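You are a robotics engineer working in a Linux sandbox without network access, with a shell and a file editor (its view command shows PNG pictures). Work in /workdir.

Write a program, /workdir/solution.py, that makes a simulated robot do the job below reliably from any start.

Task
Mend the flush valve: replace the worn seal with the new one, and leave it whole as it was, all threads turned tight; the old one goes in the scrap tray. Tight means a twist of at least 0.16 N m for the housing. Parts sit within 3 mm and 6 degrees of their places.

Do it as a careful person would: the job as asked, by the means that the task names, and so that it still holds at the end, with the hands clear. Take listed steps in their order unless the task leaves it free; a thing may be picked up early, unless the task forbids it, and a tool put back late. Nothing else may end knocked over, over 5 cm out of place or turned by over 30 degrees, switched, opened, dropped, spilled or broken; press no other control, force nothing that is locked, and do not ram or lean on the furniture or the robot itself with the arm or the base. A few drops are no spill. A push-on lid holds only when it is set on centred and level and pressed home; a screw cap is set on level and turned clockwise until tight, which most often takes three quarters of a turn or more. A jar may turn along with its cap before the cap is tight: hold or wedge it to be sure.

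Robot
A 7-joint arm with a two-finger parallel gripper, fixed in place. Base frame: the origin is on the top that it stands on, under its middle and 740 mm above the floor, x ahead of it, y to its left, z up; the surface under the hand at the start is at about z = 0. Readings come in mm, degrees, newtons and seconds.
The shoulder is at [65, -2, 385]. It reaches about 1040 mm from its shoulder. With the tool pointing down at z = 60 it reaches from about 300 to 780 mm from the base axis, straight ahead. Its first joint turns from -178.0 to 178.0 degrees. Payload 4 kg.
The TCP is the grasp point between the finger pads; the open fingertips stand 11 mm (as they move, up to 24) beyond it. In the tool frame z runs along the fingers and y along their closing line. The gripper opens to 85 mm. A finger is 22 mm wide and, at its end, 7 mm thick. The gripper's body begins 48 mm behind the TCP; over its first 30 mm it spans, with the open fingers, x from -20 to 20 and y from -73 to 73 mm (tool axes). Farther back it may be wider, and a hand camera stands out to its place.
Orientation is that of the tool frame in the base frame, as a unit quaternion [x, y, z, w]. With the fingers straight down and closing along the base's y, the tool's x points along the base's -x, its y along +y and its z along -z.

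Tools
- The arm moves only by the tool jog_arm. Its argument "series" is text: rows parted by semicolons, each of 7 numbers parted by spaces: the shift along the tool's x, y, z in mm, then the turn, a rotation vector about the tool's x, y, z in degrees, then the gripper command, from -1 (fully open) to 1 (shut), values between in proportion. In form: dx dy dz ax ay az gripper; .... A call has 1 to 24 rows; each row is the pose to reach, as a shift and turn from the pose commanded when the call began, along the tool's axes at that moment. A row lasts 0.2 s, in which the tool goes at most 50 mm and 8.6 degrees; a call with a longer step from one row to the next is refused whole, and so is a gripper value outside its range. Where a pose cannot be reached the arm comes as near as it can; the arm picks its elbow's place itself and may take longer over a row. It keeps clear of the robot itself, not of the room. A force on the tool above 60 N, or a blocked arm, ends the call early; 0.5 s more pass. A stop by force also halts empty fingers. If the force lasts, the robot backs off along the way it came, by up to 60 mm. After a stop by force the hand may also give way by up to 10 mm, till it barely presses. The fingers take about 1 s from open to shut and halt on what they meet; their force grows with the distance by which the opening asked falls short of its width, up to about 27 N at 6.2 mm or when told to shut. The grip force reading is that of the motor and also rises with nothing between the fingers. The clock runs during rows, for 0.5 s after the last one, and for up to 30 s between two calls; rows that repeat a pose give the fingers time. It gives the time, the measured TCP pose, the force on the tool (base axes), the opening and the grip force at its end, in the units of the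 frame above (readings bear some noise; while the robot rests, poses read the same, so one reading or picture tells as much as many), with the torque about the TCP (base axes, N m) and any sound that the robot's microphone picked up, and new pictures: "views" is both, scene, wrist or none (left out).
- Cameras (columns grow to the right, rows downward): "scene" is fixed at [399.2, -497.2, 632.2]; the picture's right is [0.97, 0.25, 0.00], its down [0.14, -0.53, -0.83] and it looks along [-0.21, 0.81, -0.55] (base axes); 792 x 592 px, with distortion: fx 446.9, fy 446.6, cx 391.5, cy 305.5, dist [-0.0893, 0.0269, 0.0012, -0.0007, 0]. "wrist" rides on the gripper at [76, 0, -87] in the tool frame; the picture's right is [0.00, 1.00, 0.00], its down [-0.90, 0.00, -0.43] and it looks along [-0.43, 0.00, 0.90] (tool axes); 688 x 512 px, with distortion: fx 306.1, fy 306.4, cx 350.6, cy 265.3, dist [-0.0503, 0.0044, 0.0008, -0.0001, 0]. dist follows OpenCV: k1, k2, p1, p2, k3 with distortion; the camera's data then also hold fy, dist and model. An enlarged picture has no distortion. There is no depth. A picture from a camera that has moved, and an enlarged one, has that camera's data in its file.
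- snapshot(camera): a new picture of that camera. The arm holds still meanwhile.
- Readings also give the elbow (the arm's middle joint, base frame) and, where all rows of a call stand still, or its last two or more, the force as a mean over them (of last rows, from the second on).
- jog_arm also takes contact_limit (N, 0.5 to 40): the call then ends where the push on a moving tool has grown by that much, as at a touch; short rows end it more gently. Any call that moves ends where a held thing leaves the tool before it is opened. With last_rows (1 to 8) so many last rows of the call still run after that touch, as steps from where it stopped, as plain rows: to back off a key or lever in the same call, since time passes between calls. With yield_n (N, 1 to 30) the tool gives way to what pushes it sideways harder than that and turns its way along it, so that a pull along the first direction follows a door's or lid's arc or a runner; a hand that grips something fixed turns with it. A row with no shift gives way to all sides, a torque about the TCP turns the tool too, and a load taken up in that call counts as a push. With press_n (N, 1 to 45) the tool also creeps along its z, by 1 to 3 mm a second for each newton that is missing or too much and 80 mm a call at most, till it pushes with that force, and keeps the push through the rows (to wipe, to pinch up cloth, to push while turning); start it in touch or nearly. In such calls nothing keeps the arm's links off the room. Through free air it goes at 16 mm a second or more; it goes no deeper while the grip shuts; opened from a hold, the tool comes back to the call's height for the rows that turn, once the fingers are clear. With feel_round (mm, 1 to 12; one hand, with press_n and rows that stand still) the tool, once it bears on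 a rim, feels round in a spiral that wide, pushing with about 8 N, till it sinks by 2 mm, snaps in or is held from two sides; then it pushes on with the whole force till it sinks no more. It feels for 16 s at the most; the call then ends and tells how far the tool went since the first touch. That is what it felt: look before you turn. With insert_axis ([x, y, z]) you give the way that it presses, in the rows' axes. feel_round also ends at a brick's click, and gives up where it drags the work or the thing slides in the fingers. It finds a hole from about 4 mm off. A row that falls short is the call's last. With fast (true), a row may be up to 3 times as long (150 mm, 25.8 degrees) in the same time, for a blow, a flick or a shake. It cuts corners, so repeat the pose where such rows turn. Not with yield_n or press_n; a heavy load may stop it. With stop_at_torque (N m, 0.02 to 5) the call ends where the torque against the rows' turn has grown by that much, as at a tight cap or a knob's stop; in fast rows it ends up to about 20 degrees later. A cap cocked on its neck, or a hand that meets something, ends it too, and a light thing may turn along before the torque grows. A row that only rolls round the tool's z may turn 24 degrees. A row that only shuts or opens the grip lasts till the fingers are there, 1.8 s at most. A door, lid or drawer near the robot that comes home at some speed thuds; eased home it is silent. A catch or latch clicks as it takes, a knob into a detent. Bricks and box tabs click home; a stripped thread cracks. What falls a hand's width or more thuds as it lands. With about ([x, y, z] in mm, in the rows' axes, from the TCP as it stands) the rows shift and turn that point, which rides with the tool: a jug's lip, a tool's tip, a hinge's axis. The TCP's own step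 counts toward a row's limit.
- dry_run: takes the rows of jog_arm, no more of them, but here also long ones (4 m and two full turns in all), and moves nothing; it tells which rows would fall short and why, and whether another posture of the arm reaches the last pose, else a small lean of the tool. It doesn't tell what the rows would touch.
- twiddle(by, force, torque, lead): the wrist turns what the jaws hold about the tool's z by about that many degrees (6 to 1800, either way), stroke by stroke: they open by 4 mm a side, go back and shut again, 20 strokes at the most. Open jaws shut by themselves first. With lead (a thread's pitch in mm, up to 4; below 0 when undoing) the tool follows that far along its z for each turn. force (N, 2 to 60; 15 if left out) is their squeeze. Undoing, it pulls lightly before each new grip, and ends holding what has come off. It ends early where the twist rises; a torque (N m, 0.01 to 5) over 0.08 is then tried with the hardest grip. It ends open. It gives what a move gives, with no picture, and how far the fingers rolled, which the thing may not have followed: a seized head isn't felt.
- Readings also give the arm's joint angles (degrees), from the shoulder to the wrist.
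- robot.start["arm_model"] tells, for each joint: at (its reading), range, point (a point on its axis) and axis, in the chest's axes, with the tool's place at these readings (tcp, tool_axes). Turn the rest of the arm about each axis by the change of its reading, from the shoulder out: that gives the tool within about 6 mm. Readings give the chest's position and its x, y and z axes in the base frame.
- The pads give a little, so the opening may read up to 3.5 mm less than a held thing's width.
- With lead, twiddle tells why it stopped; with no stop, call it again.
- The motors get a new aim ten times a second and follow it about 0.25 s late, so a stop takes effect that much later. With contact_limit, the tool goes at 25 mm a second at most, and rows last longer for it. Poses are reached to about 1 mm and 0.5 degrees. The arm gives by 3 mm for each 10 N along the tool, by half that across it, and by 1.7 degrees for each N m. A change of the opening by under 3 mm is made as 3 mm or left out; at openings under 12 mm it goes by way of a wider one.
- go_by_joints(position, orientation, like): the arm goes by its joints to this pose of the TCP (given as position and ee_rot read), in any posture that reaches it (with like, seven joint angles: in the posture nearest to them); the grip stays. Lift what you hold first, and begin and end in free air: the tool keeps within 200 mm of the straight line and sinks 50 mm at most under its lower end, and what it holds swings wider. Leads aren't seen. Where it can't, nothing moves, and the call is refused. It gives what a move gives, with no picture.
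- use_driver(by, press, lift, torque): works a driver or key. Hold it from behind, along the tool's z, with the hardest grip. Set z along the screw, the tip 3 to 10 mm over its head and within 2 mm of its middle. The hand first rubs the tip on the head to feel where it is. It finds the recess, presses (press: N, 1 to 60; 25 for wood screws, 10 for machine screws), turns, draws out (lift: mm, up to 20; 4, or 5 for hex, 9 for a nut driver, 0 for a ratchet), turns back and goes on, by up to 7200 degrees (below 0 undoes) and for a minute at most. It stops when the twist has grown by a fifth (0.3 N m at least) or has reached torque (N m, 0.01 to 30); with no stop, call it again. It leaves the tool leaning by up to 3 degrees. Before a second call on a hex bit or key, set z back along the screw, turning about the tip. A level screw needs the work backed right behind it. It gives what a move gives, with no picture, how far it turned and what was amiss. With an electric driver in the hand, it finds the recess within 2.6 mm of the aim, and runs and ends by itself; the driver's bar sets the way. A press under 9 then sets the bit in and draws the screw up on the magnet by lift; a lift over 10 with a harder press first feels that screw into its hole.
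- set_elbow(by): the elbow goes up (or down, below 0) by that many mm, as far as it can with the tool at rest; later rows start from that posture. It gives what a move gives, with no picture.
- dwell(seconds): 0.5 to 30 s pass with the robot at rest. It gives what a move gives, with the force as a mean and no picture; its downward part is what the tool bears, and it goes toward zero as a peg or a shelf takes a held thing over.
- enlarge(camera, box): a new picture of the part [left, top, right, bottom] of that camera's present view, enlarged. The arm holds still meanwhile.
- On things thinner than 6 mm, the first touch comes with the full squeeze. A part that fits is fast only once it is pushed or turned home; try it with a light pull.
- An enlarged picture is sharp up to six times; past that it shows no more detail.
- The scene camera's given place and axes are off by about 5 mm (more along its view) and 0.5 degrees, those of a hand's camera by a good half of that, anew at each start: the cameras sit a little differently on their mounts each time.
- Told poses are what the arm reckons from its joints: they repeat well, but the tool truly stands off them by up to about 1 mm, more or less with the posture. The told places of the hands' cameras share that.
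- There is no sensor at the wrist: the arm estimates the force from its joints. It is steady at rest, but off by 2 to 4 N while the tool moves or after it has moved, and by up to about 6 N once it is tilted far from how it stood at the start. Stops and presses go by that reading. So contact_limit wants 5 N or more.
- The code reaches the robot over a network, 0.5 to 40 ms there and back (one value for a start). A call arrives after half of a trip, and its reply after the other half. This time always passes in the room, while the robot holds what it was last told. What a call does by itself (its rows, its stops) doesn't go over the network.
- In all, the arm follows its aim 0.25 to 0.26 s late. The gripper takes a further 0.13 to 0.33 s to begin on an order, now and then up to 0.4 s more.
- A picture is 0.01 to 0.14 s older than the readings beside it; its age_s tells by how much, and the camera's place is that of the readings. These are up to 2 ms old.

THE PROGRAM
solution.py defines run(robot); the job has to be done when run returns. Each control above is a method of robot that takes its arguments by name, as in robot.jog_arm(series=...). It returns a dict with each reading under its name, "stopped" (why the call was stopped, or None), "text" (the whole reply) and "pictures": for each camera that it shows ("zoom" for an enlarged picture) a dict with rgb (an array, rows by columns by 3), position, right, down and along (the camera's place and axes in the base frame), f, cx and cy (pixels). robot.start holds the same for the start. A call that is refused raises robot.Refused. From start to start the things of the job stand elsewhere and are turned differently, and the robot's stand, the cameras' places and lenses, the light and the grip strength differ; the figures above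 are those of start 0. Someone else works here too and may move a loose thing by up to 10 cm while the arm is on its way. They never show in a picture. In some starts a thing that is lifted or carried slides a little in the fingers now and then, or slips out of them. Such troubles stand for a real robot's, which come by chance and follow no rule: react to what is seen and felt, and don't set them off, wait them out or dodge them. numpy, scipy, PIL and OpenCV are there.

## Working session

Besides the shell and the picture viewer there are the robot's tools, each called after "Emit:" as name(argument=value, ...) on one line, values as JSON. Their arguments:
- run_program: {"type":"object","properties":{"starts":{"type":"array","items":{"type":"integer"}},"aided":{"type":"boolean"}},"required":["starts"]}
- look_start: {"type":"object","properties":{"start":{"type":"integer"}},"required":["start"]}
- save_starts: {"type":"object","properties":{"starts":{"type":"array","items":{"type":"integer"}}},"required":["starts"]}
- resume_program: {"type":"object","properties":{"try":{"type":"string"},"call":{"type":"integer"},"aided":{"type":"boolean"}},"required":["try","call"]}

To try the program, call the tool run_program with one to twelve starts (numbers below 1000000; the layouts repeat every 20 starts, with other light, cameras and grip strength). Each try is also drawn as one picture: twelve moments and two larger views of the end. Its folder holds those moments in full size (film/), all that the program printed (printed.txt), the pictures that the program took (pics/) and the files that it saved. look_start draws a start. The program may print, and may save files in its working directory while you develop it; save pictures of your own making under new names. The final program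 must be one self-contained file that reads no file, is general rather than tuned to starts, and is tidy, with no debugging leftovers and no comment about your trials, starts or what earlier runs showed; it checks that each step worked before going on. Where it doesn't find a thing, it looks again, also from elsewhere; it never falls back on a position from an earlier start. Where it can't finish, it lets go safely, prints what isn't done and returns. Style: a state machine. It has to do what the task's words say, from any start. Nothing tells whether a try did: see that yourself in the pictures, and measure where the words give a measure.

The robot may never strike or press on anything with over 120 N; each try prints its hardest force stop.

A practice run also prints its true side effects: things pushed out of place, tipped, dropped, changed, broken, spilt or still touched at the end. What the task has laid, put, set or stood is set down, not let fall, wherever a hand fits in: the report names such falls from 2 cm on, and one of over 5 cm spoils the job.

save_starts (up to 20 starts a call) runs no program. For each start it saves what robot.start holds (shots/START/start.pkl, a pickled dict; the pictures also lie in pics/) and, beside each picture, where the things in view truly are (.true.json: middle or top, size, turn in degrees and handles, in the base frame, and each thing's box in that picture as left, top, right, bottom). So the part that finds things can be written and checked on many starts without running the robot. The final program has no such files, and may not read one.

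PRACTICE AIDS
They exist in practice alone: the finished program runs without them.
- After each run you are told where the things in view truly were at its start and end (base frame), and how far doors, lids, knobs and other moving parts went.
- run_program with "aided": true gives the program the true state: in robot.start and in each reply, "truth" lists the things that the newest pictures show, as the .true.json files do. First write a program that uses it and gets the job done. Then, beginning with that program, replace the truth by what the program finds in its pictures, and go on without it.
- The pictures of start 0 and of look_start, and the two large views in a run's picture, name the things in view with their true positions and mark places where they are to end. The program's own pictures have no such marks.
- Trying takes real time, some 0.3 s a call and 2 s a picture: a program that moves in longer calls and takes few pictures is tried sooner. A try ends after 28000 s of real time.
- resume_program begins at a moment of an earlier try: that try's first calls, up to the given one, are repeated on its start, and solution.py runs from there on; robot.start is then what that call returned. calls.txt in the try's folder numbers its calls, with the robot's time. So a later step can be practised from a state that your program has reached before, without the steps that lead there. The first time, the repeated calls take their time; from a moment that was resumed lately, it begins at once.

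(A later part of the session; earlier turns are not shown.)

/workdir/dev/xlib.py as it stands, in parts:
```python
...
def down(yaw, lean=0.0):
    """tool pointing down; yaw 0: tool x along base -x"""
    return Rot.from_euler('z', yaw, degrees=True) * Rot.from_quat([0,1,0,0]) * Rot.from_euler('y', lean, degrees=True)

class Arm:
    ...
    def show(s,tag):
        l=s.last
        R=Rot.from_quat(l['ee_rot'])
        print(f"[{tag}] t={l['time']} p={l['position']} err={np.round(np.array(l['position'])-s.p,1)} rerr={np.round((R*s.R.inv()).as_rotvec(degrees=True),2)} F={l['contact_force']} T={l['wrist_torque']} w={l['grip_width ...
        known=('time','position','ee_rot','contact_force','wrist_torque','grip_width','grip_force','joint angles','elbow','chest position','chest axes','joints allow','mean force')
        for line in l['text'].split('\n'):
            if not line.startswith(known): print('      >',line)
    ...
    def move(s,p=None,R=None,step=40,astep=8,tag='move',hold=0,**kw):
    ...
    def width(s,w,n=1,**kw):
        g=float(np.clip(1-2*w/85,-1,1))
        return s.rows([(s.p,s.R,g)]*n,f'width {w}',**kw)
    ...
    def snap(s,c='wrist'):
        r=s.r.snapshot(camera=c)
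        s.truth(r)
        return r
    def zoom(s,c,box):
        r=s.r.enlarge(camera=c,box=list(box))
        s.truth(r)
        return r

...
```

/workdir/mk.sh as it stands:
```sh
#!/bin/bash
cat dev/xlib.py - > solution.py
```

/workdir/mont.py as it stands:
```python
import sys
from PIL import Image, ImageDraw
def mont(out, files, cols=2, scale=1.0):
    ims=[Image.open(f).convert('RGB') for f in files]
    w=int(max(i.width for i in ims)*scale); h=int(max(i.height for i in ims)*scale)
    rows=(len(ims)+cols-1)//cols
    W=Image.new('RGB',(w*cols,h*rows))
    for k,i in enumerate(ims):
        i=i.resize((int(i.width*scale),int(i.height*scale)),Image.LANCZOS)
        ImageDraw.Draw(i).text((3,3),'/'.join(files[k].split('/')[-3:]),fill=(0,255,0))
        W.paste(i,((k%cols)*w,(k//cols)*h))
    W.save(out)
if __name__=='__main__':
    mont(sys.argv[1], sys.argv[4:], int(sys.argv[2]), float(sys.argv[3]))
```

```bash
cd /workdir; cat runs/005_start0/printed.txt | sed -e 's/truth.*housing/housing/' | cut -c1-600 | head -50
```

```text
[move] t=35.2 p=[400.5, 104.5, 141.9] err=[ 0.5 -0.5 -0.1] rerr=[ 0.24 -0.08 -0.16] F=[1.0, -0.2, -0.8] T=[-0.19, 0.18, -0.12] w=85.3 gf=0.1 stop=None
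[width 66] t=36.5 p=[400.4, 104.5, 141.9] err=[ 0.4 -0.5 -0.1] rerr=[ 0.24 -0.08 -0.08] F=[0.8, -0.1, -0.6] T=[-0.21, 0.16, -0.12] w=65.9 gf=0.1 stop=None
[twiddle] t=77.1 p=[400.0, 104.7, 146.5] err=[ 0.  -0.3  4.5] rerr=[ 0.08  0.24 -0.16] F=[-0.2, -0.6, -0.5] T=[0.04, 0.0, -0.12] w=72.0 gf=0.0 stop=None
      > fingers rolled: -360.0
      > strokes: 4
{'stopped': None, 'time': 77.1, 'position': [400.0, 104.7, 146.5], 'ee_rot': [0.708, 0.706, -0.001, -0.002], 'contact_force': [-0.2, -0.6, -0.5], 'mean force': [-0.21, -0.64, -0.36], 'wrist_torque': [0.04, 0.0, -0.12], 'grip_width': 72.0, 'grip_force': 0.0, 'joint angles': [4.0, 33.8, -17.4, 122.4, 21.3, 26.8, 52.1], 'elbow': [292.0, 10.1, 736.0], 'chest position': [0.0, -0.0, 384.8], 'chest axes': [[1.0, 0.0, 0.0], [0.0, 1.0, 0.0], [0.0, 0.0, 1.0]], 'fingers rolled': -360.0, 'strokes': 4}
   housing [400.0, 105.0, 94.0] 0.0 0 | worn seal [400.0, 105.0, 49.0] 0.0 0
[twiddle] t=102.7 p=[399.9, 104.4, 154.4] err=[-0.1 -0.3  7.9] rerr=[-4.0000e-02 -8.0000e-02  1.5006e+02] F=[-0.8, 2.0, -1.3] T=[-0.28, -0.16, -0.13] w=58.0 gf=26.3 stop=it has come off its thread and is still held
      > fingers rolled: -330.0
      > strokes: 3
      > stopped: it has come off its thread and is still held
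{'stopped': 'it has come off its thread and is still held', 'time': 102.7, 'position': [399.9, 104.4, 154.4], 'ee_rot': [-0.499, 0.866, -0.002, 0.001], 'contact_force': [-0.8, 2.0, -1.3], 'wrist_torque': [-0.28, -0.16, -0.13], 'grip_width': 58.0, 'grip_force': 26.3, 'joint angles': [-21.7, 47.1, -58.3, 121.6, 59.1, 46.9, 165.1], 'elbow': [340.1, -121.2, 675.0], 'chest position': [0.0, -0.0, 384.8], 'chest axes': [[1.0, 0.0, 0.0], [0.0, 1.0, 0.0], [0.0, 0.0, 1.0]], 'fingers rolled': -330.0, 'strokes': 3}
   housing [400.0, 105.0, 101.0] -30.0 0 | worn seal [400.0, 105.0, 49.0] 0.0 0
   housing [400.0, 105.0, 101.0] -30.0 0 | worn seal [400.0, 105.0, 49.0] 0.0 0
```

```bash
cd /workdir; cat runs/005_start0/calls.txt | tail -8; ./mk.sh <<'EOF'
def run(robot):
    a=Arm(robot,1)
    V=np.array([400,105,0.])
    a.move(V+[0,0,160],down(0),astep=15,hold=2)
    a.snap()
    for z in (180,220,260,290,320):
        a.move(V+[0,0,z],step=10,hold=2)
    a.snap(); a.zoom('scene',[400,250,600,450])
    P=np.array([520,-50,0.])
    a.move(P+[0,0,320]); a.move(P+[0,0,130]); a.snap(); a.move(P+[0,0,105],contact_limit=6)
    a.snap()
    a.width(85); a.snap()
    a.move(P+[0,0,200]); a.snap()
    a.move(P+[0,0,260]); a.move(V+[0,0,260]); a.snap()
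    a.zoom('scene',[430,320,540,440])
    a.move(V+[0,0,200]); a.snap()
    a.width(45)
    a.move(V+[0,0,168],step=10,contact_limit=8); a.snap()
    a.width(0); a.snap()
    for z in (171,175,185,200,230):
        a.move(V+[0,0,z],step=10,hold=2)
    a.snap(); a.zoom('scene',[430,290,540,440]); a.zoom('scene',[440,370,520,440])
EOF
```

```text
34 33.1 s enlarge
35 35.2 s jog_arm
36 36.5 s jog_arm
37 77.1 s twiddle
38 77.1 s snapshot
39 102.7 s twiddle
40 102.7 s snapshot
41 102.8 s enlarge
```

Emit:
resume_program(try="005_start0", call=41, aided=true)

```text
start 0: the program ran to its end; ended at 138 s after 37 calls; force stops 0; side effects: fv piston is still touched; picture: runs/006_start0/film.png
truly, at the start (base frame, mm): new seal middle [538.0, 97.0, 7.0], turned -89.0 degrees; piston middle [400.0, 105.0, 115.0], turned 0.0 degrees; overflow sleeve middle [400.0, 105.0, 174.0], turned 0.0 degrees; housing middle [400.0, 105.0, 90.0], turned 0.0 degrees; worn seal middle [400.0, 105.0, 49.0], turned 0.0 degrees; scrap top [648.0, 123.0, 4.0], turned 166.0 degrees
truly, at the end (base frame, mm): new seal middle [538.0, 97.0, 7.0], turned -89.0 degrees; piston middle [399.0, 105.0, 178.0], turned 0.0 degrees; blue float middle [399.0, 105.0, 166.0], turned 0.0 degrees; green float middle [399.0, 105.0, 189.0], turned 0.0 degrees; overflow sleeve middle [400.0, -80.0, 25.0], turned 0.0 degrees; housing middle [521.0, -50.0, 60.0], turned -90.0 degrees; worn seal middle [400.0, 105.0, 49.0], turned 0.0 degrees; scrap top [648.0, 123.0, 4.0], turned 166.0 degrees; scrap tray middle [648.0, 123.0, 13.0], turned 166.0 degrees; leaflet middle [573.0, 423.0, 133.0], turned 11.0 degrees
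=None
[move] t=129.1 p=[401.4, 105.4, 168.2] err=[1.4 0.4 0.2] rerr=[ 0.   -0.   -0.11] F=[-1.1, 0.5, 0.6] T=[-0.05, -0.19, 0.03] w=44.6 gf=0.0 stop=None
   truth new seal [538.0, 97.0, 7.0] -89.0 0 | piston [400.0, 105.0, 115.0] 0.0 0 | blue float [400.0, 105.0, 103.0] 0.0 0 | green float [400.0, 105.0, 126.0] 0.0 0 | overflow sleeve [400.0, -80.0, 25.0] 0.0 0 | housing [521.0, -50.0, 60.0] -90.0 0 | worn seal [400.0, 105.0, 49.0] 0.0 0
[width 0] t=131.0 p=[401.3, 105.4, 168.1] err=[1.3 0.4 0.1] rerr=[ 0.   -0.   -0.11] F=[-1.0, 0.4, 0.8] T=[-0.05, -0.17, 0.04] w=22.0 gf=26.9 stop=None
   truth new seal [538.0, 97.0, 7.0] -89.0 0 | piston [400.0, 105.0, 115.0] 0.0 0 | blue float [400.0, 105.0, 103.0] 0.0 0 | green float [400.0, 105.0, 126.0] 0.0 0 | overflow sleeve [400.0, -80.0, 25.0] 0.0 0 | housing [521.0, -50.0, 60.0] -90.0 0 | worn seal [400.0, 105.0, 49.0] 0.0 0
[move] t=132.9 p=[401.2, 105.4, 171.0] err=[1.2 0.4 0. ] rerr=[ 0.   -0.   -0.11] F=[0.7, -0.4, 0.4] T=[-0.05, 0.01, -0.04] w=22.0 gf=26.4 stop=None
[move] t=134.0 p=[400.5, 105.4, 174.9] err=[ 0.5  0.4 -0.1] rerr=[ 0.   -0.   -0.11] F=[0.2, -0.1, -1.2] T=[-0.02, 0.06, -0.02] w=22.0 gf=26.4 stop=None
[move] t=135.2 p=[400.3, 105.3, 185.4] err=[0.3 0.3 0.4] rerr=[ 0.   -0.   -0.11] F=[0.0, 0.8, -2.5] T=[-0.11, 0.14, -0.14] w=22.0 gf=27.1 stop=None
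[move] t=136.5 p=[399.8, 105.5, 200.1] err=[-0.2  0.5  0.1] rerr=[ 0.   -0.   -0.11] F=[-0.7, 2.0, -2.6] T=[-0.41, -0.21, -0.2] w=22.0 gf=27.0 stop=None
[move] t=138.0 p=[400.3, 105.4, 230.9] err=[0.3 0.4 0.9] rerr=[ 0.   -0.   -0.11] F=[-1.9, -0.3, -0.9] T=[0.13, -0.4, -0.14] w=22.0 gf=26.8 stop=None
   truth new seal [538.0, 97.0, 7.0] -89.0 0 | piston [399.0, 105.0, 178.0] 0.0 0 | blue float [399.0, 105.0, 166.0] 0.0 0 | green float [399.0, 105.0, 189.0] 0.0 0 | overflow sleeve [400.0, -80.0, 25.0] 0.0 0 | housing [521.0, -50.0, 60.0] -90.0 0 | worn seal [400.0, 105.0, 49.0] 0.0 0
   truth new seal [538.0, 97.0, 7.0] -89.0 0 | piston [399.0, 105.0, 178.0] 0.0 0 | blue float [399.0, 105.0, 166.0] 0.0 0 | green float [399.0, 105.0, 189.0] 0.0 0 | overflow sleeve [400.0, -80.0, 25.0] 0.0 0 | housing [521.0, -50.0, 60.0] -90.0 0 | worn seal [400.0, 105.0, 49.0] 0.0 0
   truth new seal [538.0, 97.0, 7.0] -89.0 0 | piston [399.0, 105.0, 178.0] 0.0 0 | blue float [399.0, 105.0, 166.0] 0.0 0 | green float [399.0, 105.0, 189.0] 0.0 0 | overflow sleeve [400.0, -80.0, 25.0] 0.0 0 | housing [521.0, -50.0, 60.0] -90.0 0 | worn seal [400.0, 105.0, 49.0] 0.0 0
```

```bash
cd /workdir; cat runs/006_start0/printed.txt | grep -v truth | cut -c1-170 | head -22; ls runs/006_start0/pics/*.png | xargs -n1 basename | tr '\n' ' '; python3 mont.py pics/m.png 3 0.75 $(ls runs/006_start0/pics/*.png | tail -n 15 | sed -n '2p;3p;5p;7p;8p;9p;12p;14p;15p')
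```

```text
[move] t=104.5 p=[400.4, 104.8, 160.7] err=[ 0.4 -0.2  0.7] rerr=[-0.23 -0.11  0.23] F=[0.1, -3.0, 0.5] T=[0.14, 0.0, -0.1] w=58.0 gf=26.6 stop=None
[move] t=105.9 p=[400.0, 104.9, 180.7] err=[ 0.  -0.1  0.7] rerr=[-0.11 -0.11  0.23] F=[-1.1, 0.1, -1.4] T=[-0.22, -0.22, -0.13] w=58.0 gf=27.2 stop=None
[move] t=107.6 p=[400.4, 105.3, 220.3] err=[0.4 0.3 0.3] rerr=[-0.23 -0.11  0.23] F=[-0.5, -0.5, -1.1] T=[0.07, -0.08, -0.1] w=58.0 gf=27.0 stop=None
[move] t=109.4 p=[399.8, 104.8, 260.8] err=[-0.2 -0.2  0.8] rerr=[-0.23 -0.11  0.23] F=[-0.8, 0.7, -0.2] T=[-0.19, -0.13, -0.21] w=58.0 gf=26.3 stop=None
[move] t=110.9 p=[399.7, 104.9, 290.2] err=[-0.3 -0.1  0.2] rerr=[-0.23 -0.11  0.23] F=[0.2, 0.8, -0.4] T=[-0.21, 0.0, -0.24] w=58.0 gf=26.3 stop=None
[move] t=112.4 p=[400.1, 104.9, 320.2] err=[ 0.1 -0.1  0.2] rerr=[-0.23 -0.11  0.23] F=[-0.7, 0.1, -2.0] T=[-0.1, -0.22, -0.05] w=58.0 gf=26.9 stop=None
[move] t=114.8 p=[520.2, -49.7, 320.7] err=[0.2 0.3 0.7] rerr=[-0.23 -0.11  0.23] F=[-1.1, 1.4, -0.2] T=[-0.23, -0.06, 0.1] w=58.0 gf=26.6 stop=None
[move] t=117.0 p=[521.1, -49.7, 130.5] err=[1.1 0.3 0.5] rerr=[-0.11 -0.11  0.23] F=[1.2, -0.1, -1.4] T=[-0.02, 0.06, -0.07] w=58.0 gf=26.7 stop=None
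[move] t=118.2 p=[520.9, -49.8, 125.5] err=[ 0.9  0.2 20.5] rerr=[-0.23 -0.    0.46] F=[-0.8, 1.4, -0.6] T=[-0.07, -0.02, 0.11] w=58.0 gf=26.4 stop=stopped in row 1: the 
      > stopped in row 1: the force on the tool changed by as much as was asked; the commanded pose now lies on the row's line, as far along as the tool got
[width 85] t=119.5 p=[520.9, -49.8, 125.5] err=[0. 0. 0.] rerr=[0. 0. 0.] F=[-0.6, 1.3, -0.7] T=[-0.09, -0.07, 0.1] w=85.3 gf=0.0 stop=None
[move] t=120.6 p=[519.7, -50.3, 199.8] err=[-0.3 -0.3 -0.2] rerr=[ 0.   -0.11  0.  ] F=[0.1, 1.5, 0.2] T=[-0.27, 0.0, -0.17] w=85.3 gf=0.0 stop=None
[move] t=122.3 p=[520.1, -50.2, 259.1] err=[ 0.1 -0.2 -0.9] rerr=[ 0.11  0.   -0.11] F=[-1.1, -0.2, 0.0] T=[-0.02, -0.24, -0.22] w=85.3 gf=0.0 stop=None
[move] t=124.6 p=[401.0, 104.8, 260.3] err=[ 1.  -0.2  0.3] rerr=[ 0.11  0.   -0.11] F=[0.4, 1.6, -0.3] T=[-0.18, -0.09, -0.08] w=85.3 gf=0.0 stop=None
[move] t=125.8 p=[400.8, 104.7, 199.8] err=[ 0.8 -0.3 -0.2] rerr=[ 0.   -0.   -0.11] F=[-0.7, 1.1, -0.3] T=[-0.19, -0.11, 0.05] w=85.3 gf=0.1 stop=None
[width 45] t=127.3 p=[400.7, 104.7, 199.9] err=[ 0.7 -0.3 -0.1] rerr=[ 0.   -0.   -0.11] F=[-0.6, 1.0, -0.6] T=[-0.19, -0.08, 0.04] w=44.6 gf=0.0 stop=None
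[move] t=129.1 p=[401.4, 105.4, 168.2] err=[1.4 0.4 0.2] rerr=[ 0.   -0.   -0.11] F=[-1.1, 0.5, 0.6] T=[-0.05, -0.19, 0.03] w=44.6 gf=0.0 stop=None
[width 0] t=131.0 p=[401.3, 105.4, 168.1] err=[1.3 0.4 0.1] rerr=[ 0.   -0.   -0.11] F=[-1.0, 0.4, 0.8] T=[-0.05, -0.17, 0.04] w=22.0 gf=26.9 stop=None
[move] t=132.9 p=[401.2, 105.4, 171.0] err=[1.2 0.4 0. ] rerr=[ 0.   -0.   -0.11] F=[0.7, -0.4, 0.4] T=[-0.05, 0.01, -0.04] w=22.0 gf=26.4 stop=None
[move] t=134.0 p=[400.5, 105.4, 174.9] err=[ 0.5  0.4 -0.1] rerr=[ 0.   -0.   -0.11] F=[0.2, -0.1, -1.2] T=[-0.02, 0.06, -0.02] w=22.0 gf=26.4 stop=None
[move] t=135.2 p=[400.3, 105.3, 185.4] err=[0.3 0.3 0.4] rerr=[ 0.   -0.   -0.11] F=[0.0, 0.8, -2.5] T=[-0.11, 0.14, -0.14] w=22.0 gf=27.1 stop=None
[move] t=136.5 p=[399.8, 105.5, 200.1] err=[-0.2  0.5  0.1] rerr=[ 0.   -0.   -0.11] F=[-0.7, 2.0, -2.6] T=[-0.41, -0.21, -0.2] w=22.0 gf=27.0 stop=None
052_zoom.png 054_wrist.png 061_wrist.png 062_zoom.png 066_wrist.png 068_wrist.png 070_wrist.png 072_wrist.png 076_wrist.png 077_zoom.png 079_wrist.png 082_wrist.png 084_wrist.png 091_wrist.png 092_zoom.png 093_zoom.png 
```

View /workdir/pics/m.png

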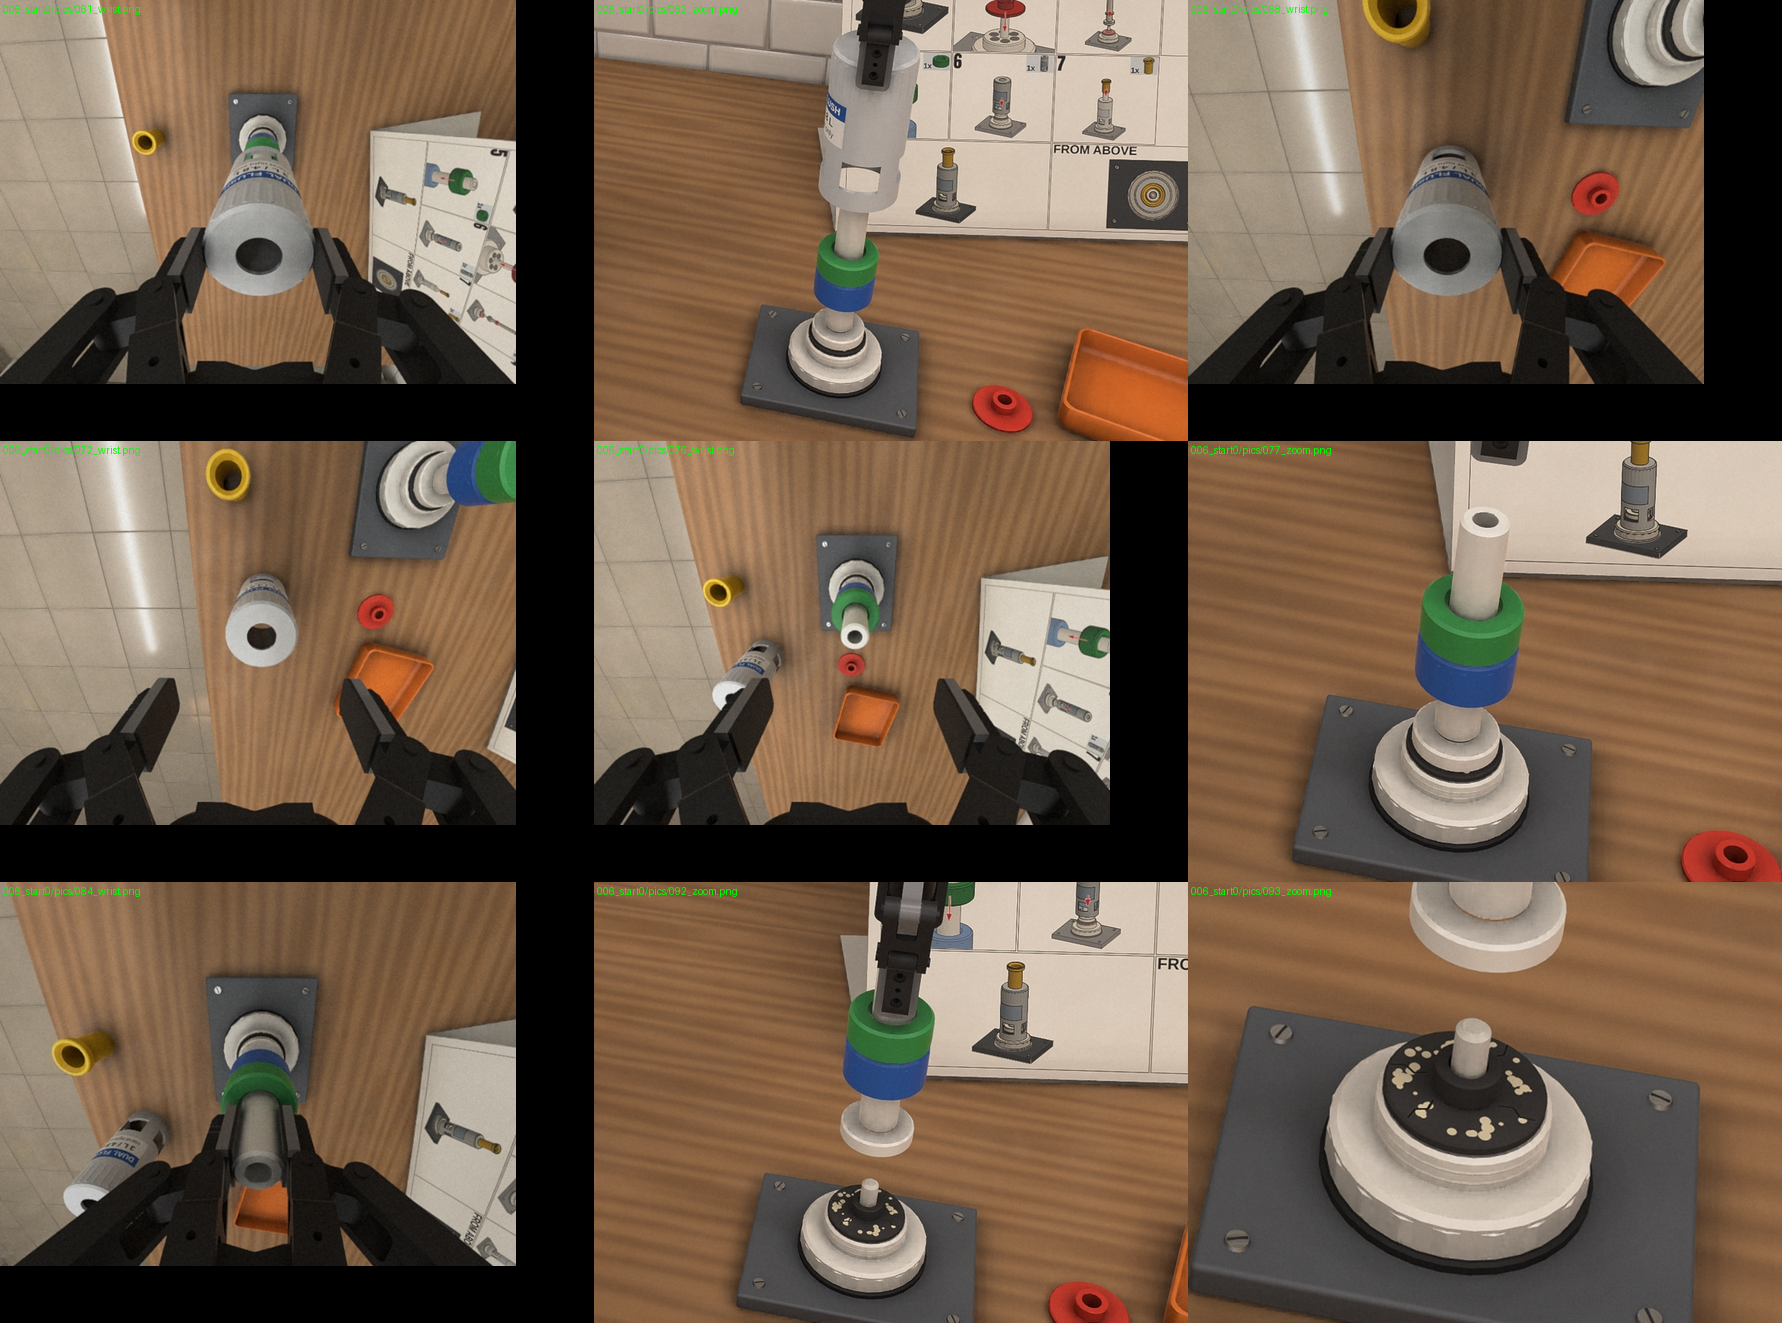

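```bash
cd /workdir; cat runs/006_start0/printed.txt | sed -e 's/truth.*housing/housing/' | cut -c1-100 | head -24; python3 - <<'EOF'
import json
print(json.load(open('/workdir/runs/006_start0/pics/061_wrist.json')))
print(json.load(open('/workdir/runs/006_start0/pics/062_zoom.json')))
EOF
```

```text
[move] t=104.5 p=[400.4, 104.8, 160.7] err=[ 0.4 -0.2  0.7] rerr=[-0.23 -0.11  0.23] F=[0.1, -3.0, 0
   housing [400.0, 105.0, 96.0] -90.0 0 | worn seal [400.0, 105.0, 49.0] 0.0 0
[move] t=105.9 p=[400.0, 104.9, 180.7] err=[ 0.  -0.1  0.7] rerr=[-0.11 -0.11  0.23] F=[-1.1, 0.1, -
[move] t=107.6 p=[400.4, 105.3, 220.3] err=[0.4 0.3 0.3] rerr=[-0.23 -0.11  0.23] F=[-0.5, -0.5, -1.
[move] t=109.4 p=[399.8, 104.8, 260.8] err=[-0.2 -0.2  0.8] rerr=[-0.23 -0.11  0.23] F=[-0.8, 0.7, -
[move] t=110.9 p=[399.7, 104.9, 290.2] err=[-0.3 -0.1  0.2] rerr=[-0.23 -0.11  0.23] F=[0.2, 0.8, -0
[move] t=112.4 p=[400.1, 104.9, 320.2] err=[ 0.1 -0.1  0.2] rerr=[-0.23 -0.11  0.23] F=[-0.7, 0.1, -
   housing [400.0, 105.0, 254.0] -90.0 0 | worn seal [400.0, 105.0, 49.0] 0.0 0
   housing [400.0, 105.0, 254.0] -90.0 0 | worn seal [400.0, 105.0, 49.0] 0.0 0
[move] t=114.8 p=[520.2, -49.7, 320.7] err=[0.2 0.3 0.7] rerr=[-0.23 -0.11  0.23] F=[-1.1, 1.4, -0.2
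[move] t=117.0 p=[521.1, -49.7, 130.5] err=[1.1 0.3 0.5] rerr=[-0.11 -0.11  0.23] F=[1.2, -0.1, -1.4
   housing [521.0, -49.0, 64.0] -90.0 0 | worn seal [400.0, 105.0, 49.0] 0.0 0
[move] t=118.2 p=[520.9, -49.8, 125.5] err=[ 0.9  0.2 20.5] rerr=[-0.23 -0.    0.46] F=[-0.8, 1.4, -
      > stopped in row 1: the force on the tool changed by as much as was asked; the commanded pose 
   housing [521.0, -50.0, 60.0] -90.0 0 | worn seal [400.0, 105.0, 49.0] 0.0 0
[width 85] t=119.5 p=[520.9, -49.8, 125.5] err=[0. 0. 0.] rerr=[0. 0. 0.] F=[-0.6, 1.3, -0.7] T=[-0.
   housing [521.0, -50.0, 60.0] -90.0 0 | worn seal [400.0, 105.0, 49.0] 0.0 0
[move] t=120.6 p=[519.7, -50.3, 199.8] err=[-0.3 -0.3 -0.2] rerr=[ 0.   -0.11  0.  ] F=[0.1, 1.5, 0.
   housing [521.0, -50.0, 60.0] -90.0 0 | worn seal [400.0, 105.0, 49.0] 0.0 0
[move] t=122.3 p=[520.1, -50.2, 259.1] err=[ 0.1 -0.2 -0.9] rerr=[ 0.11  0.   -0.11] F=[-1.1, -0.2, 
[move] t=124.6 p=[401.0, 104.8, 260.3] err=[ 1.  -0.2  0.3] rerr=[ 0.11  0.   -0.11] F=[0.4, 1.6, -0
   housing [521.0, -50.0, 60.0] -90.0 0 | worn seal [400.0, 105.0, 49.0] 0.0 0
   housing [521.0, -50.0, 60.0] -90.0 0 | worn seal [400.0, 105.0, 49.0] 0.0 0
[move] t=125.8 p=[400.8, 104.7, 199.8] err=[ 0.8 -0.3 -0.2] rerr=[ 0.   -0.   -0.11] F=[-0.7, 1.1, -
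{'position': [323.9, 105.1, 405.8], 'right': [-0.0051, 1.0, -0.0022], 'down': [0.9018, 0.0055, 0.4321], 'along': [0.4321, 0.0002, -0.9018], 'f': 306.1, 'cx': 350.6, 'cy': 265.3, 'fy': 306.4, 'dist': [-0.0503, 0.0044, 0.0008, -0.0001, 0], 'model': 'radial', 'age_s': 0.029}
{'position': [399.2, -497.2, 632.2], 'right': [0.9678, 0.2519, 0.0], 'down': [0.1391, -0.5343, -0.8338], 'along': [-0.21, 0.8069, -0.5521], 'f': 1278.9, 'cx': 76.9, 'cy': 162.6, 'age_s': 0.072}
```

```bash
cd /workdir; tail -1 runs/006_start0/calls.txt; ./mk.sh <<'EOF'
def run(robot):
    a=Arm(robot,1)
    V=np.array([400,105,0.])
    P=np.array([410,240,0.])
    a.move(V+[0,0,250]); a.move(P+[0,0,250]); a.move(P+[0,0,135]); a.snap(); a.move(P+[0,0,115],contact_limit=6)
    a.width(50); a.snap()
    a.move(P+[0,0,220]); a.snap()
    a.move(V+[0,0,220]); a.move(V+[0,0,130]); a.snap()
    a.width(36)
    a.move(V+[0,0,100]); a.snap()
    a.move(V+[0,0,80]); a.move(V+[0,0,60],contact_limit=6); a.snap()
    z=a.last['position'][2]+2.5
    a.move(V+[0,0,z],hold=2)
    a.width(0); a.snap(); a.zoom('scene',[440,370,520,440])
    for dz in (2,5,10,20,40):
        a.move(V+[0,0,z+dz],step=10,hold=2)
    a.snap(); a.zoom('scene',[440,350,520,440])
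    T=np.array([648,123,0.])
    a.move(T+[0,0,120]); a.snap();a.move(T+[0,0,45]); a.move(T+[0,0,20],contact_limit=6)
    a.snap(); a.width(36); a.move(T+[0,0,100]); a.snap()
    N=np.array([538,97,0.])
    a.move(N+[0,0,100]); a.snap(); a.move(N+[0,0,50],hold=2); a.snap(); a.move(N+[0,0,z-42],step=10,hold=2); a.snap()
    a.width(0); a.snap()
    a.move(N+[0,0,130]); a.snap(); a.move(V+[0,0,130],hold=2); a.snap()
    a.move(V+[0,0,z+40],hold=2); a.snap(); a.zoom('scene',[440,350,520,440])
EOF
```

```text
78 138.1 s enlarge
```

Emit:
resume_program(try="006_start0", call=78, aided=true)

```text
start 0: the program ran to its end; ended at 178 s after 52 calls; force stops 0; side effects: fv seal is still touched; picture: runs/007_start0/film.png
truly, at the start (base frame, mm): new seal middle [538.0, 97.0, 7.0], turned -89.0 degrees; piston middle [400.0, 105.0, 115.0], turned 0.0 degrees; overflow sleeve middle [400.0, 105.0, 174.0], turned 0.0 degrees; housing middle [400.0, 105.0, 90.0], turned 0.0 degrees; worn seal middle [400.0, 105.0, 49.0], turned 0.0 degrees; scrap top [648.0, 123.0, 4.0], turned 166.0 degrees
truly, at the end (base frame, mm): new seal middle [400.0, 106.0, 88.0], turned -89.0 degrees; piston middle [410.0, 240.0, 69.0], turned -6.0 degrees; blue float middle [409.0, 240.0, 57.0], turned -2.0 degrees; green float middle [409.0, 240.0, 80.0], turned -2.0 degrees; overflow sleeve middle [400.0, -80.0, 25.0], turned 0.0 degrees; housing middle [521.0, -50.0, 60.0], turned -90.0 degrees; worn seal middle [648.0, 122.0, 11.0], turned 0.0 degrees; scrap top [649.0, 123.0, 4.0], turned 166.0 degrees; scrap tray middle [649.0, 123.0, 13.0], turned 166.0 degrees; leaflet middle [573.0, 423.0, 133.0], turned 11.0 degrees
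.0] -90.0 0 | worn seal [648.0, 122.0, 11.0] 0.0 0
[move] t=172.6 p=[538.0, 97.8, 29.0] err=[ 0.   0.8 -0.5] rerr=[0. 0. 0.] F=[0.2, 0.6, -0.2] T=[-0.06, -0.09, -0.07] w=36.4 gf=0.0 stop=None
   truth new seal [538.0, 97.0, 7.0] -89.0 0 | piston [410.0, 240.0, 69.0] -6.0 0 | blue float [409.0, 240.0, 57.0] -2.0 0 | green float [409.0, 240.0, 80.0] -2.0 0 | overflow sleeve [400.0, -80.0, 25.0] 0.0 0 | housing [521.0, -50.0, 60.0] -90.0 0 | worn seal [648.0, 122.0, 11.0] 0.0 0
[width 0] t=174.2 p=[538.2, 98.0, 29.5] err=[0.2 1.  0. ] rerr=[0. 0. 0.] F=[-1.1, 0.3, 1.5] T=[-0.13, -0.28, -0.1] w=14.4 gf=25.8 stop=None
   truth new seal [538.0, 98.0, 7.0] -89.0 0 | piston [410.0, 240.0, 69.0] -6.0 0 | blue float [409.0, 240.0, 57.0] -2.0 0 | green float [409.0, 240.0, 80.0] -2.0 0 | overflow sleeve [400.0, -80.0, 25.0] 0.0 0 | housing [521.0, -50.0, 60.0] -90.0 0 | worn seal [648.0, 122.0, 11.0] 0.0 0
[move] t=175.3 p=[537.6, 97.6, 130.0] err=[-0.4  0.6  0. ] rerr=[0. 0. 0.] F=[-0.9, 1.1, 0.2] T=[-0.2, -0.08, -0.2] w=14.8 gf=27.1 stop=None
   truth new seal [538.0, 98.0, 107.0] -89.0 0 | piston [410.0, 240.0, 69.0] -6.0 0 | blue float [409.0, 240.0, 57.0] -2.0 0 | green float [409.0, 240.0, 80.0] -2.0 0 | overflow sleeve [400.0, -80.0, 25.0] 0.0 0 | housing [521.0, -50.0, 60.0] -90.0 0 | worn seal [648.0, 122.0, 11.0] 0.0 0
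[move] t=177.1 p=[400.3, 105.7, 129.7] err=[ 0.3  0.7 -0.3] rerr=[0. 0. 0.] F=[1.6, 0.1, -1.1] T=[0.0, 0.29, 0.01] w=14.4 gf=26.5 stop=None
   truth new seal [400.0, 106.0, 107.0] -89.0 0 | piston [410.0, 240.0, 69.0] -6.0 0 | blue float [409.0, 240.0, 57.0] -2.0 0 | green float [409.0, 240.0, 80.0] -2.0 0 | overflow sleeve [400.0, -80.0, 25.0] 0.0 0 | housing [521.0, -50.0, 60.0] -90.0 0 | worn seal [648.0, 122.0, 11.0] 0.0 0
[move] t=178.2 p=[400.4, 106.3, 111.3] err=[ 0.4  1.3 -0.2] rerr=[0.11 0.   0.  ] F=[-0.7, 0.7, 0.2] T=[-0.08, -0.11, 0.02] w=14.8 gf=26.9 stop=None
   truth new seal [400.0, 106.0, 88.0] -89.0 0 | piston [410.0, 240.0, 69.0] -6.0 0 | blue float [409.0, 240.0, 57.0] -2.0 0 | green float [409.0, 240.0, 80.0] -2.0 0 | overflow sleeve [400.0, -80.0, 25.0] 0.0 0 | housing [521.0, -50.0, 60.0] -90.0 0 | worn seal [648.0, 122.0, 11.0] 0.0 0
   truth new seal [400.0, 106.0, 88.0] -89.0 0 | piston [410.0, 240.0, 69.0] -6.0 0 | blue float [409.0, 240.0, 57.0] -2.0 0 | green float [409.0, 240.0, 80.0] -2.0 0 | overflow sleeve [400.0, -80.0, 25.0] 0.0 0 | housing [521.0, -50.0, 60.0] -90.0 0 | worn seal [648.0, 122.0, 11.0] 0.0 0
```

```bash
cd /workdir; cat runs/007_start0/printed.txt | grep -v -e truth -e '>' | cut -c1-160 | head -32; ls runs/007_start0/pics/*.png | xargs -n1 basename | tr '\n' ' '; python3 mont.py pics/m.png 3 0.75 $(ls runs/007_start0/pics/*.png | tail -n 21 | sed -n '3p;5p;7p;8p;10p;13p;15p;20p;21p')
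```

```text
[move] t=138.9 p=[399.9, 104.7, 250.2] err=[-0.1 -0.3  0.2] rerr=[ 0.11  0.   -0.11] F=[0.0, -0.7, -1.4] T=[-0.03, -0.09, -0.12] w=21.6 gf=27.0 stop=None
[move] t=140.2 p=[410.0, 240.6, 249.7] err=[ 0.   0.6 -0.3] rerr=[0.11 0.   0.  ] F=[0.5, 0.0, -2.1] T=[0.02, -0.03, 0.08] w=21.6 gf=26.3 stop=None
[move] t=141.3 p=[410.0, 240.2, 134.3] err=[ 0.   0.2 -0.7] rerr=[ 0.34 -0.23  0.12] F=[-0.4, -0.7, -0.6] T=[0.1, -0.19, 0.11] w=21.6 gf=26.8 stop=None
[move] t=142.8 p=[411.1, 240.4, 122.5] err=[1.1 0.4 7.5] rerr=[ 0.23 -0.23  0.12] F=[0.1, -0.4, 1.0] T=[-0.02, 0.05, -0.11] w=21.6 gf=26.7 stop=stopped in row 1
[width 50] t=144.3 p=[411.1, 240.3, 122.4] err=[ 0.  -0.1 -0.1] rerr=[0. 0. 0.] F=[0.4, -0.4, 0.6] T=[0.01, 0.03, -0.11] w=50.0 gf=0.1 stop=None
[move] t=145.7 p=[409.6, 239.8, 220.4] err=[-0.4 -0.2  0.4] rerr=[0.11 0.   0.  ] F=[-0.3, 0.4, -1.6] T=[-0.03, -0.16, -0.25] w=50.0 gf=0.1 stop=None
[move] t=147.2 p=[399.0, 104.6, 219.8] err=[-1.  -0.4 -0.2] rerr=[0.11 0.   0.  ] F=[-0.5, 0.0, -1.0] T=[-0.2, 0.12, -0.26] w=50.0 gf=0.1 stop=None
[move] t=148.3 p=[398.9, 105.1, 129.9] err=[-1.1  0.1 -0.1] rerr=[-0.    0.11  0.  ] F=[-0.8, 0.7, 0.0] T=[-0.22, -0.2, -0.1] w=50.0 gf=0.1 stop=None
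[width 36] t=149.7 p=[398.7, 104.8, 129.8] err=[-1.3 -0.2 -0.2] rerr=[-0.    0.11  0.  ] F=[0.0, 0.0, -0.8] T=[0.04, 0.0, 0.01] w=36.0 gf=0.1 stop=None
[move] t=150.4 p=[398.7, 104.8, 100.0] err=[-1.3 -0.2  0. ] rerr=[-0.    0.23 -0.  ] F=[0.3, 1.4, -0.1] T=[-0.31, -0.1, -0.13] w=36.0 gf=0.1 stop=None
[move] t=151.2 p=[398.5, 105.0, 80.0] err=[-1.5  0.   0. ] rerr=[0.11 0.23 0.  ] F=[0.4, 1.0, 1.3] T=[-0.19, -0.01, 0.06] w=36.0 gf=0.1 stop=None
[move] t=152.5 p=[398.6, 104.7, 69.0] err=[-1.4 -0.3  9. ] rerr=[-0.    0.11  0.  ] F=[0.0, 0.9, 1.0] T=[-0.27, -0.2, -0.02] w=36.0 gf=0.0 stop=stopped in row 1
[move] t=153.7 p=[400.1, 105.4, 71.5] err=[0.1 0.4 0. ] rerr=[0. 0. 0.] F=[0.8, -0.4, -0.4] T=[-0.06, 0.13, -0.07] w=36.0 gf=0.0 stop=None
[width 0] t=155.0 p=[400.2, 105.3, 71.5] err=[0.2 0.3 0. ] rerr=[0. 0. 0.] F=[0.7, 0.0, -0.6] T=[-0.12, 0.07, -0.07] w=18.7 gf=26.4 stop=None
[move] t=156.2 p=[400.0, 105.4, 73.3] err=[ 0.   0.4 -0.2] rerr=[0. 0. 0.] F=[-0.6, 0.1, -1.1] T=[-0.05, -0.16, -0.12] w=18.7 gf=26.6 stop=None
[move] t=157.3 p=[400.0, 105.1, 76.4] err=[ 0.   0.1 -0.1] rerr=[0. 0. 0.] F=[0.2, 0.1, 0.0] T=[0.07, 0.08, -0.18] w=18.7 gf=27.0 stop=None
[move] t=158.5 p=[400.2, 105.0, 81.3] err=[ 0.2  0.  -0.2] rerr=[0. 0. 0.] F=[-1.2, 0.1, -0.9] T=[-0.15, -0.04, -0.02] w=18.7 gf=26.3 stop=None
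[move] t=159.6 p=[400.0, 105.2, 91.5] err=[0.  0.2 0. ] rerr=[0. 0. 0.] F=[0.2, -0.6, 0.6] T=[-0.18, -0.03, -0.24] w=18.7 gf=27.0 stop=None
[move] t=160.9 p=[399.5, 105.4, 111.4] err=[-0.5  0.4 -0.1] rerr=[0. 0. 0.] F=[0.6, 0.0, -0.7] T=[0.13, 0.12, -0.09] w=14.4 gf=26.2 stop=None
[move] t=162.9 p=[648.3, 122.5, 119.6] err=[ 0.3 -0.5 -0.4] rerr=[0.11 0.12 0.  ] F=[0.4, 0.3, -2.1] T=[-0.23, 0.03, 0.04] w=14.4 gf=26.8 stop=None
[move] t=164.0 p=[647.9, 122.1, 45.0] err=[-0.1 -0.9  0. ] rerr=[ 0.   -0.11 -0.11] F=[0.3, -1.1, 0.3] T=[0.06, -0.05, 0.01] w=14.4 gf=26.8 stop=None
[move] t=165.5 p=[648.4, 122.2, 34.2] err=[ 0.4 -0.8 14.2] rerr=[ 0.    0.   -0.11] F=[-0.7, -0.1, 0.9] T=[-0.01, -0.1, -0.19] w=14.4 gf=26.7 stop=stopped in ro
[width 36] t=166.8 p=[648.4, 122.3, 34.1] err=[ 0.   0.1 -0.1] rerr=[0. 0. 0.] F=[-0.3, 0.1, 0.4] T=[0.01, -0.06, -0.19] w=36.4 gf=0.0 stop=None
[move] t=167.8 p=[647.7, 122.5, 100.1] err=[-0.3 -0.5  0.1] rerr=[0. 0. 0.] F=[-0.4, -0.5, -0.4] T=[-0.02, 0.04, -0.14] w=36.4 gf=0.1 stop=None
[move] t=169.7 p=[538.2, 97.7, 100.1] err=[0.2 0.7 0.1] rerr=[0.11 0.   0.  ] F=[0.3, 1.3, 0.1] T=[-0.03, 0.0, -0.03] w=36.4 gf=0.1 stop=None
[move] t=171.0 p=[538.0, 98.2, 49.6] err=[ 0.   1.2 -0.4] rerr=[0. 0. 0.] F=[0.2, -0.2, -0.1] T=[0.04, 0.18, -0.21] w=36.4 gf=0.0 stop=None
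[move] t=172.6 p=[538.0, 97.8, 29.0] err=[ 0.   0.8 -0.5] rerr=[0. 0. 0.] F=[0.2, 0.6, -0.2] T=[-0.06, -0.09, -0.07] w=36.4 gf=0.0 stop=None
[width 0] t=174.2 p=[538.2, 98.0, 29.5] err=[0.2 1.  0. ] rerr=[0. 0. 0.] F=[-1.1, 0.3, 1.5] T=[-0.13, -0.28, -0.1] w=14.4 gf=25.8 stop=None
[move] t=175.3 p=[537.6, 97.6, 130.0] err=[-0.4  0.6  0. ] rerr=[0. 0. 0.] F=[-0.9, 1.1, 0.2] T=[-0.2, -0.08, -0.2] w=14.8 gf=27.1 stop=None
[move] t=177.1 p=[400.3, 105.7, 129.7] err=[ 0.3  0.7 -0.3] rerr=[0. 0. 0.] F=[1.6, 0.1, -1.1] T=[0.0, 0.29, 0.01] w=14.4 gf=26.5 stop=None
[move] t=178.2 p=[400.4, 106.3, 111.3] err=[ 0.4  1.3 -0.2] rerr=[0.11 0.   0.  ] F=[-0.7, 0.7, 0.2] T=[-0.08, -0.11, 0.02] w=14.8 gf=26.9 stop=None
095_zoom.png 100_wrist.png 103_wrist.png 105_wrist.png 109_wrist.png 112_wrist.png 115_wrist.png 118_wrist.png 119_zoom.png 126_wrist.png 127_zoom.png 129_wrist.png 133_wrist.png 136_wrist.png 138_wrist.png 140_wrist.png 142_wrist.png 144_wrist.png 147_wrist.png 149_wrist.png 151_wrist.png 152_zoom.png 
```

View /workdir/pics/m.png

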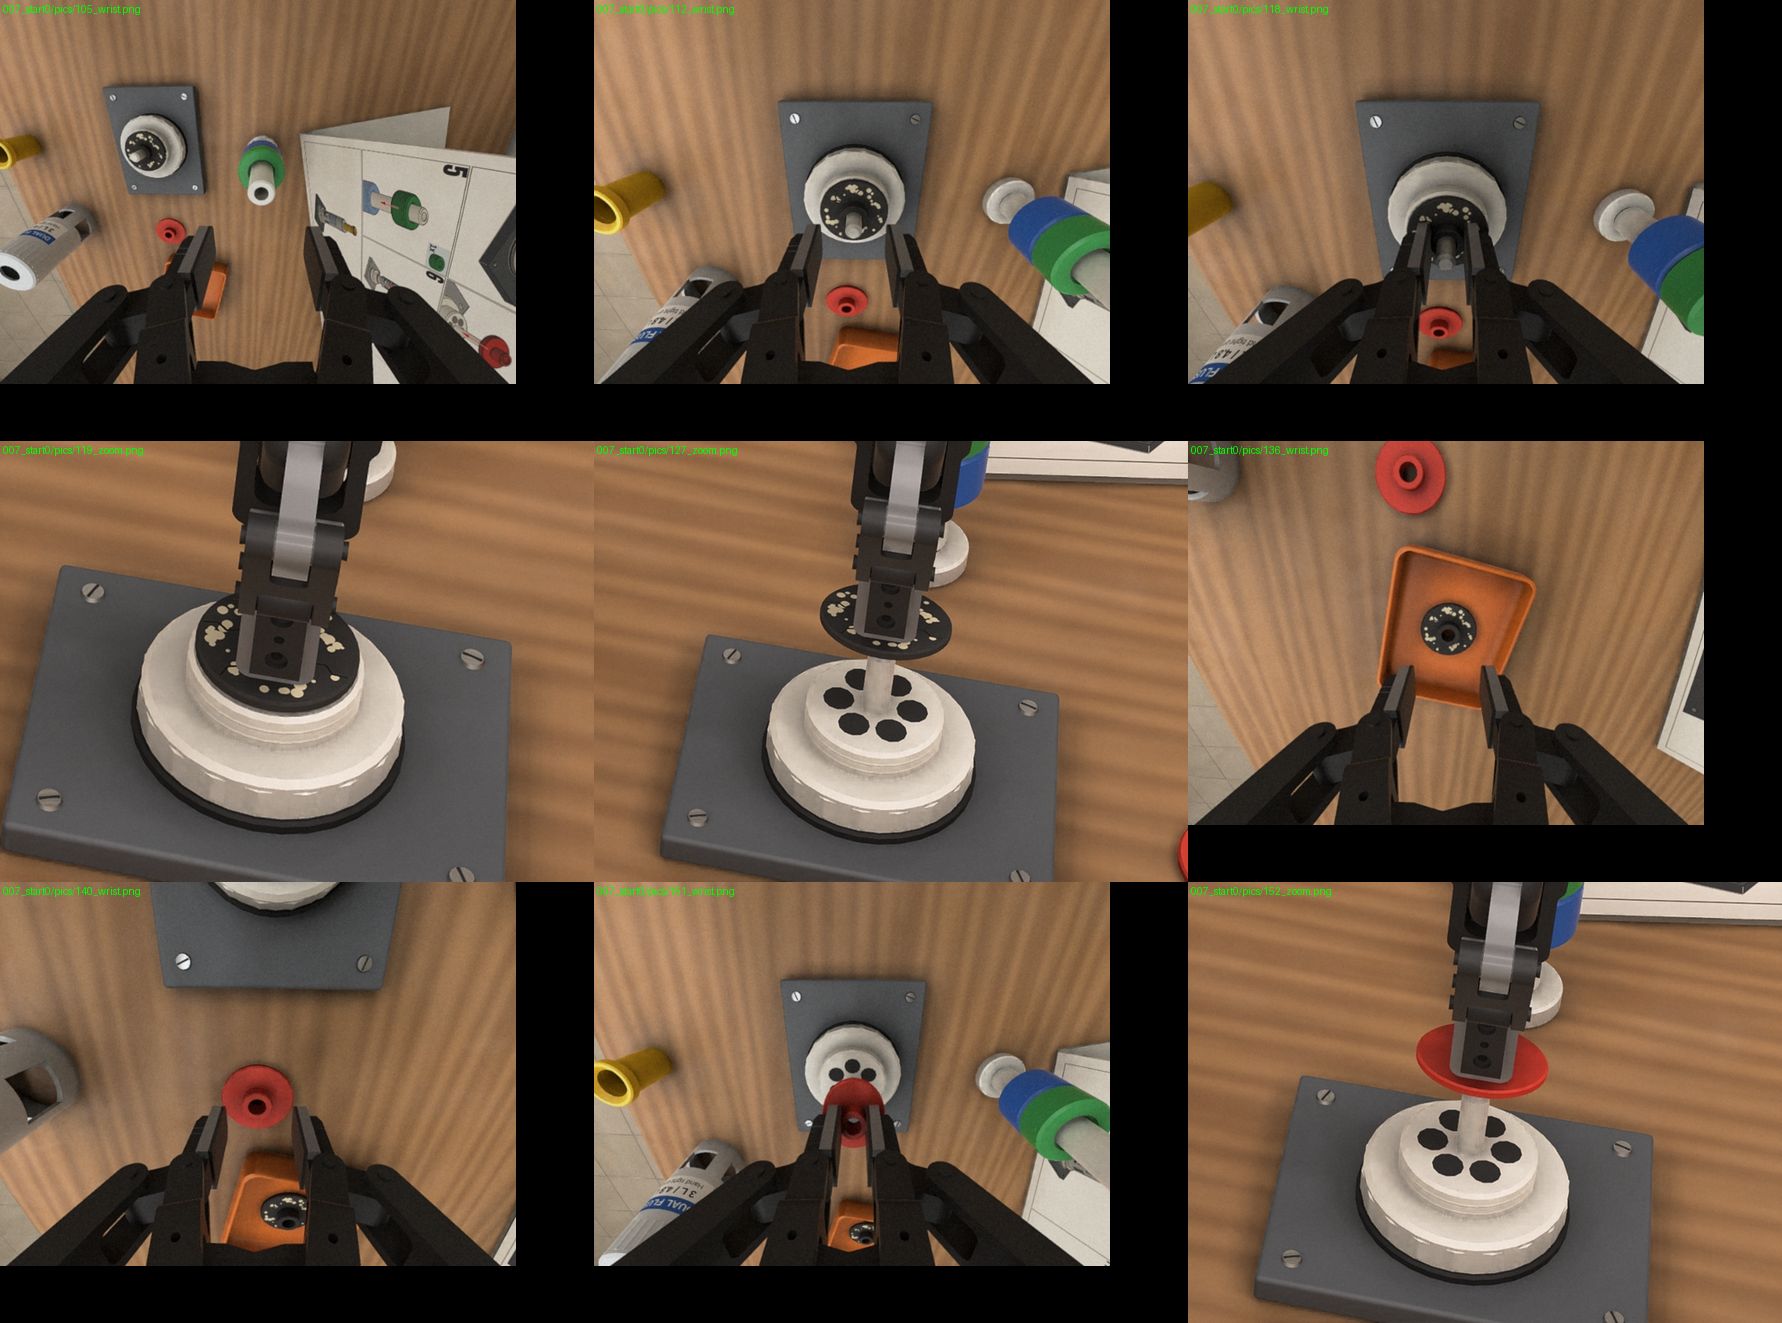

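```bash
cd /workdir; tail -1 runs/007_start0/calls.txt; python3 - <<'EOF'
s=open('/workdir/dev/xlib.py').read()
s=s.replace("stop={l['stopped']}\")","stop={(l['stopped'] or '')[:60]}\")").replace("'joints allow',","'joints allow','stopped',")
s+='''
    def tr(s,name):
        r=s.r.snapshot(camera='scene')
        print('      TRUTH',[(t['name'],t.get('centre'),t.get('yaw'),t.get('tilt')) for t in r['truth'] if name in t['name']])
'''
open('/workdir/dev/xlib.py','w').write(s)
EOF
./mk.sh <<'EOF'
def run(robot):
    a=Arm(robot,1)
    V=np.array([400,105,0.])
    a.zoom('wrist',[270,250,420,380])
    a.move(V+[0,-0.5,111],down(0),hold=2)
    a.move(V+[0,-0.5,68],contact_limit=6); a.tr('new')
    a.move(V+[0,-0.5,111],hold=2); a.tr('new')
    N=np.array([538,97,0.])
    a.move(N+[0,0,111]); a.move(N+[0,0,29.5],step=20,hold=1); a.width(36)
    for w in (24,21,18,):
        a.width(w)
    a.zoom('wrist',[270,250,420,380])
    a.move(N+[0,0,111]); a.tr('new'); a.move(V+[0,0,111],hold=2); a.tr('new')
    for d in ([0,0],[1,0],[2,0],[3,0],[4,0],[0,2],[0,3]):
        print('offset',d)
        a.move(V+[*d,111],hold=2)
        a.move(V+[*d,80],contact_limit=6); a.tr('new')
        a.move(V+[*d,111],hold=2); a.tr('new')
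EOF
```

```text
130 178.3 s enlarge
```

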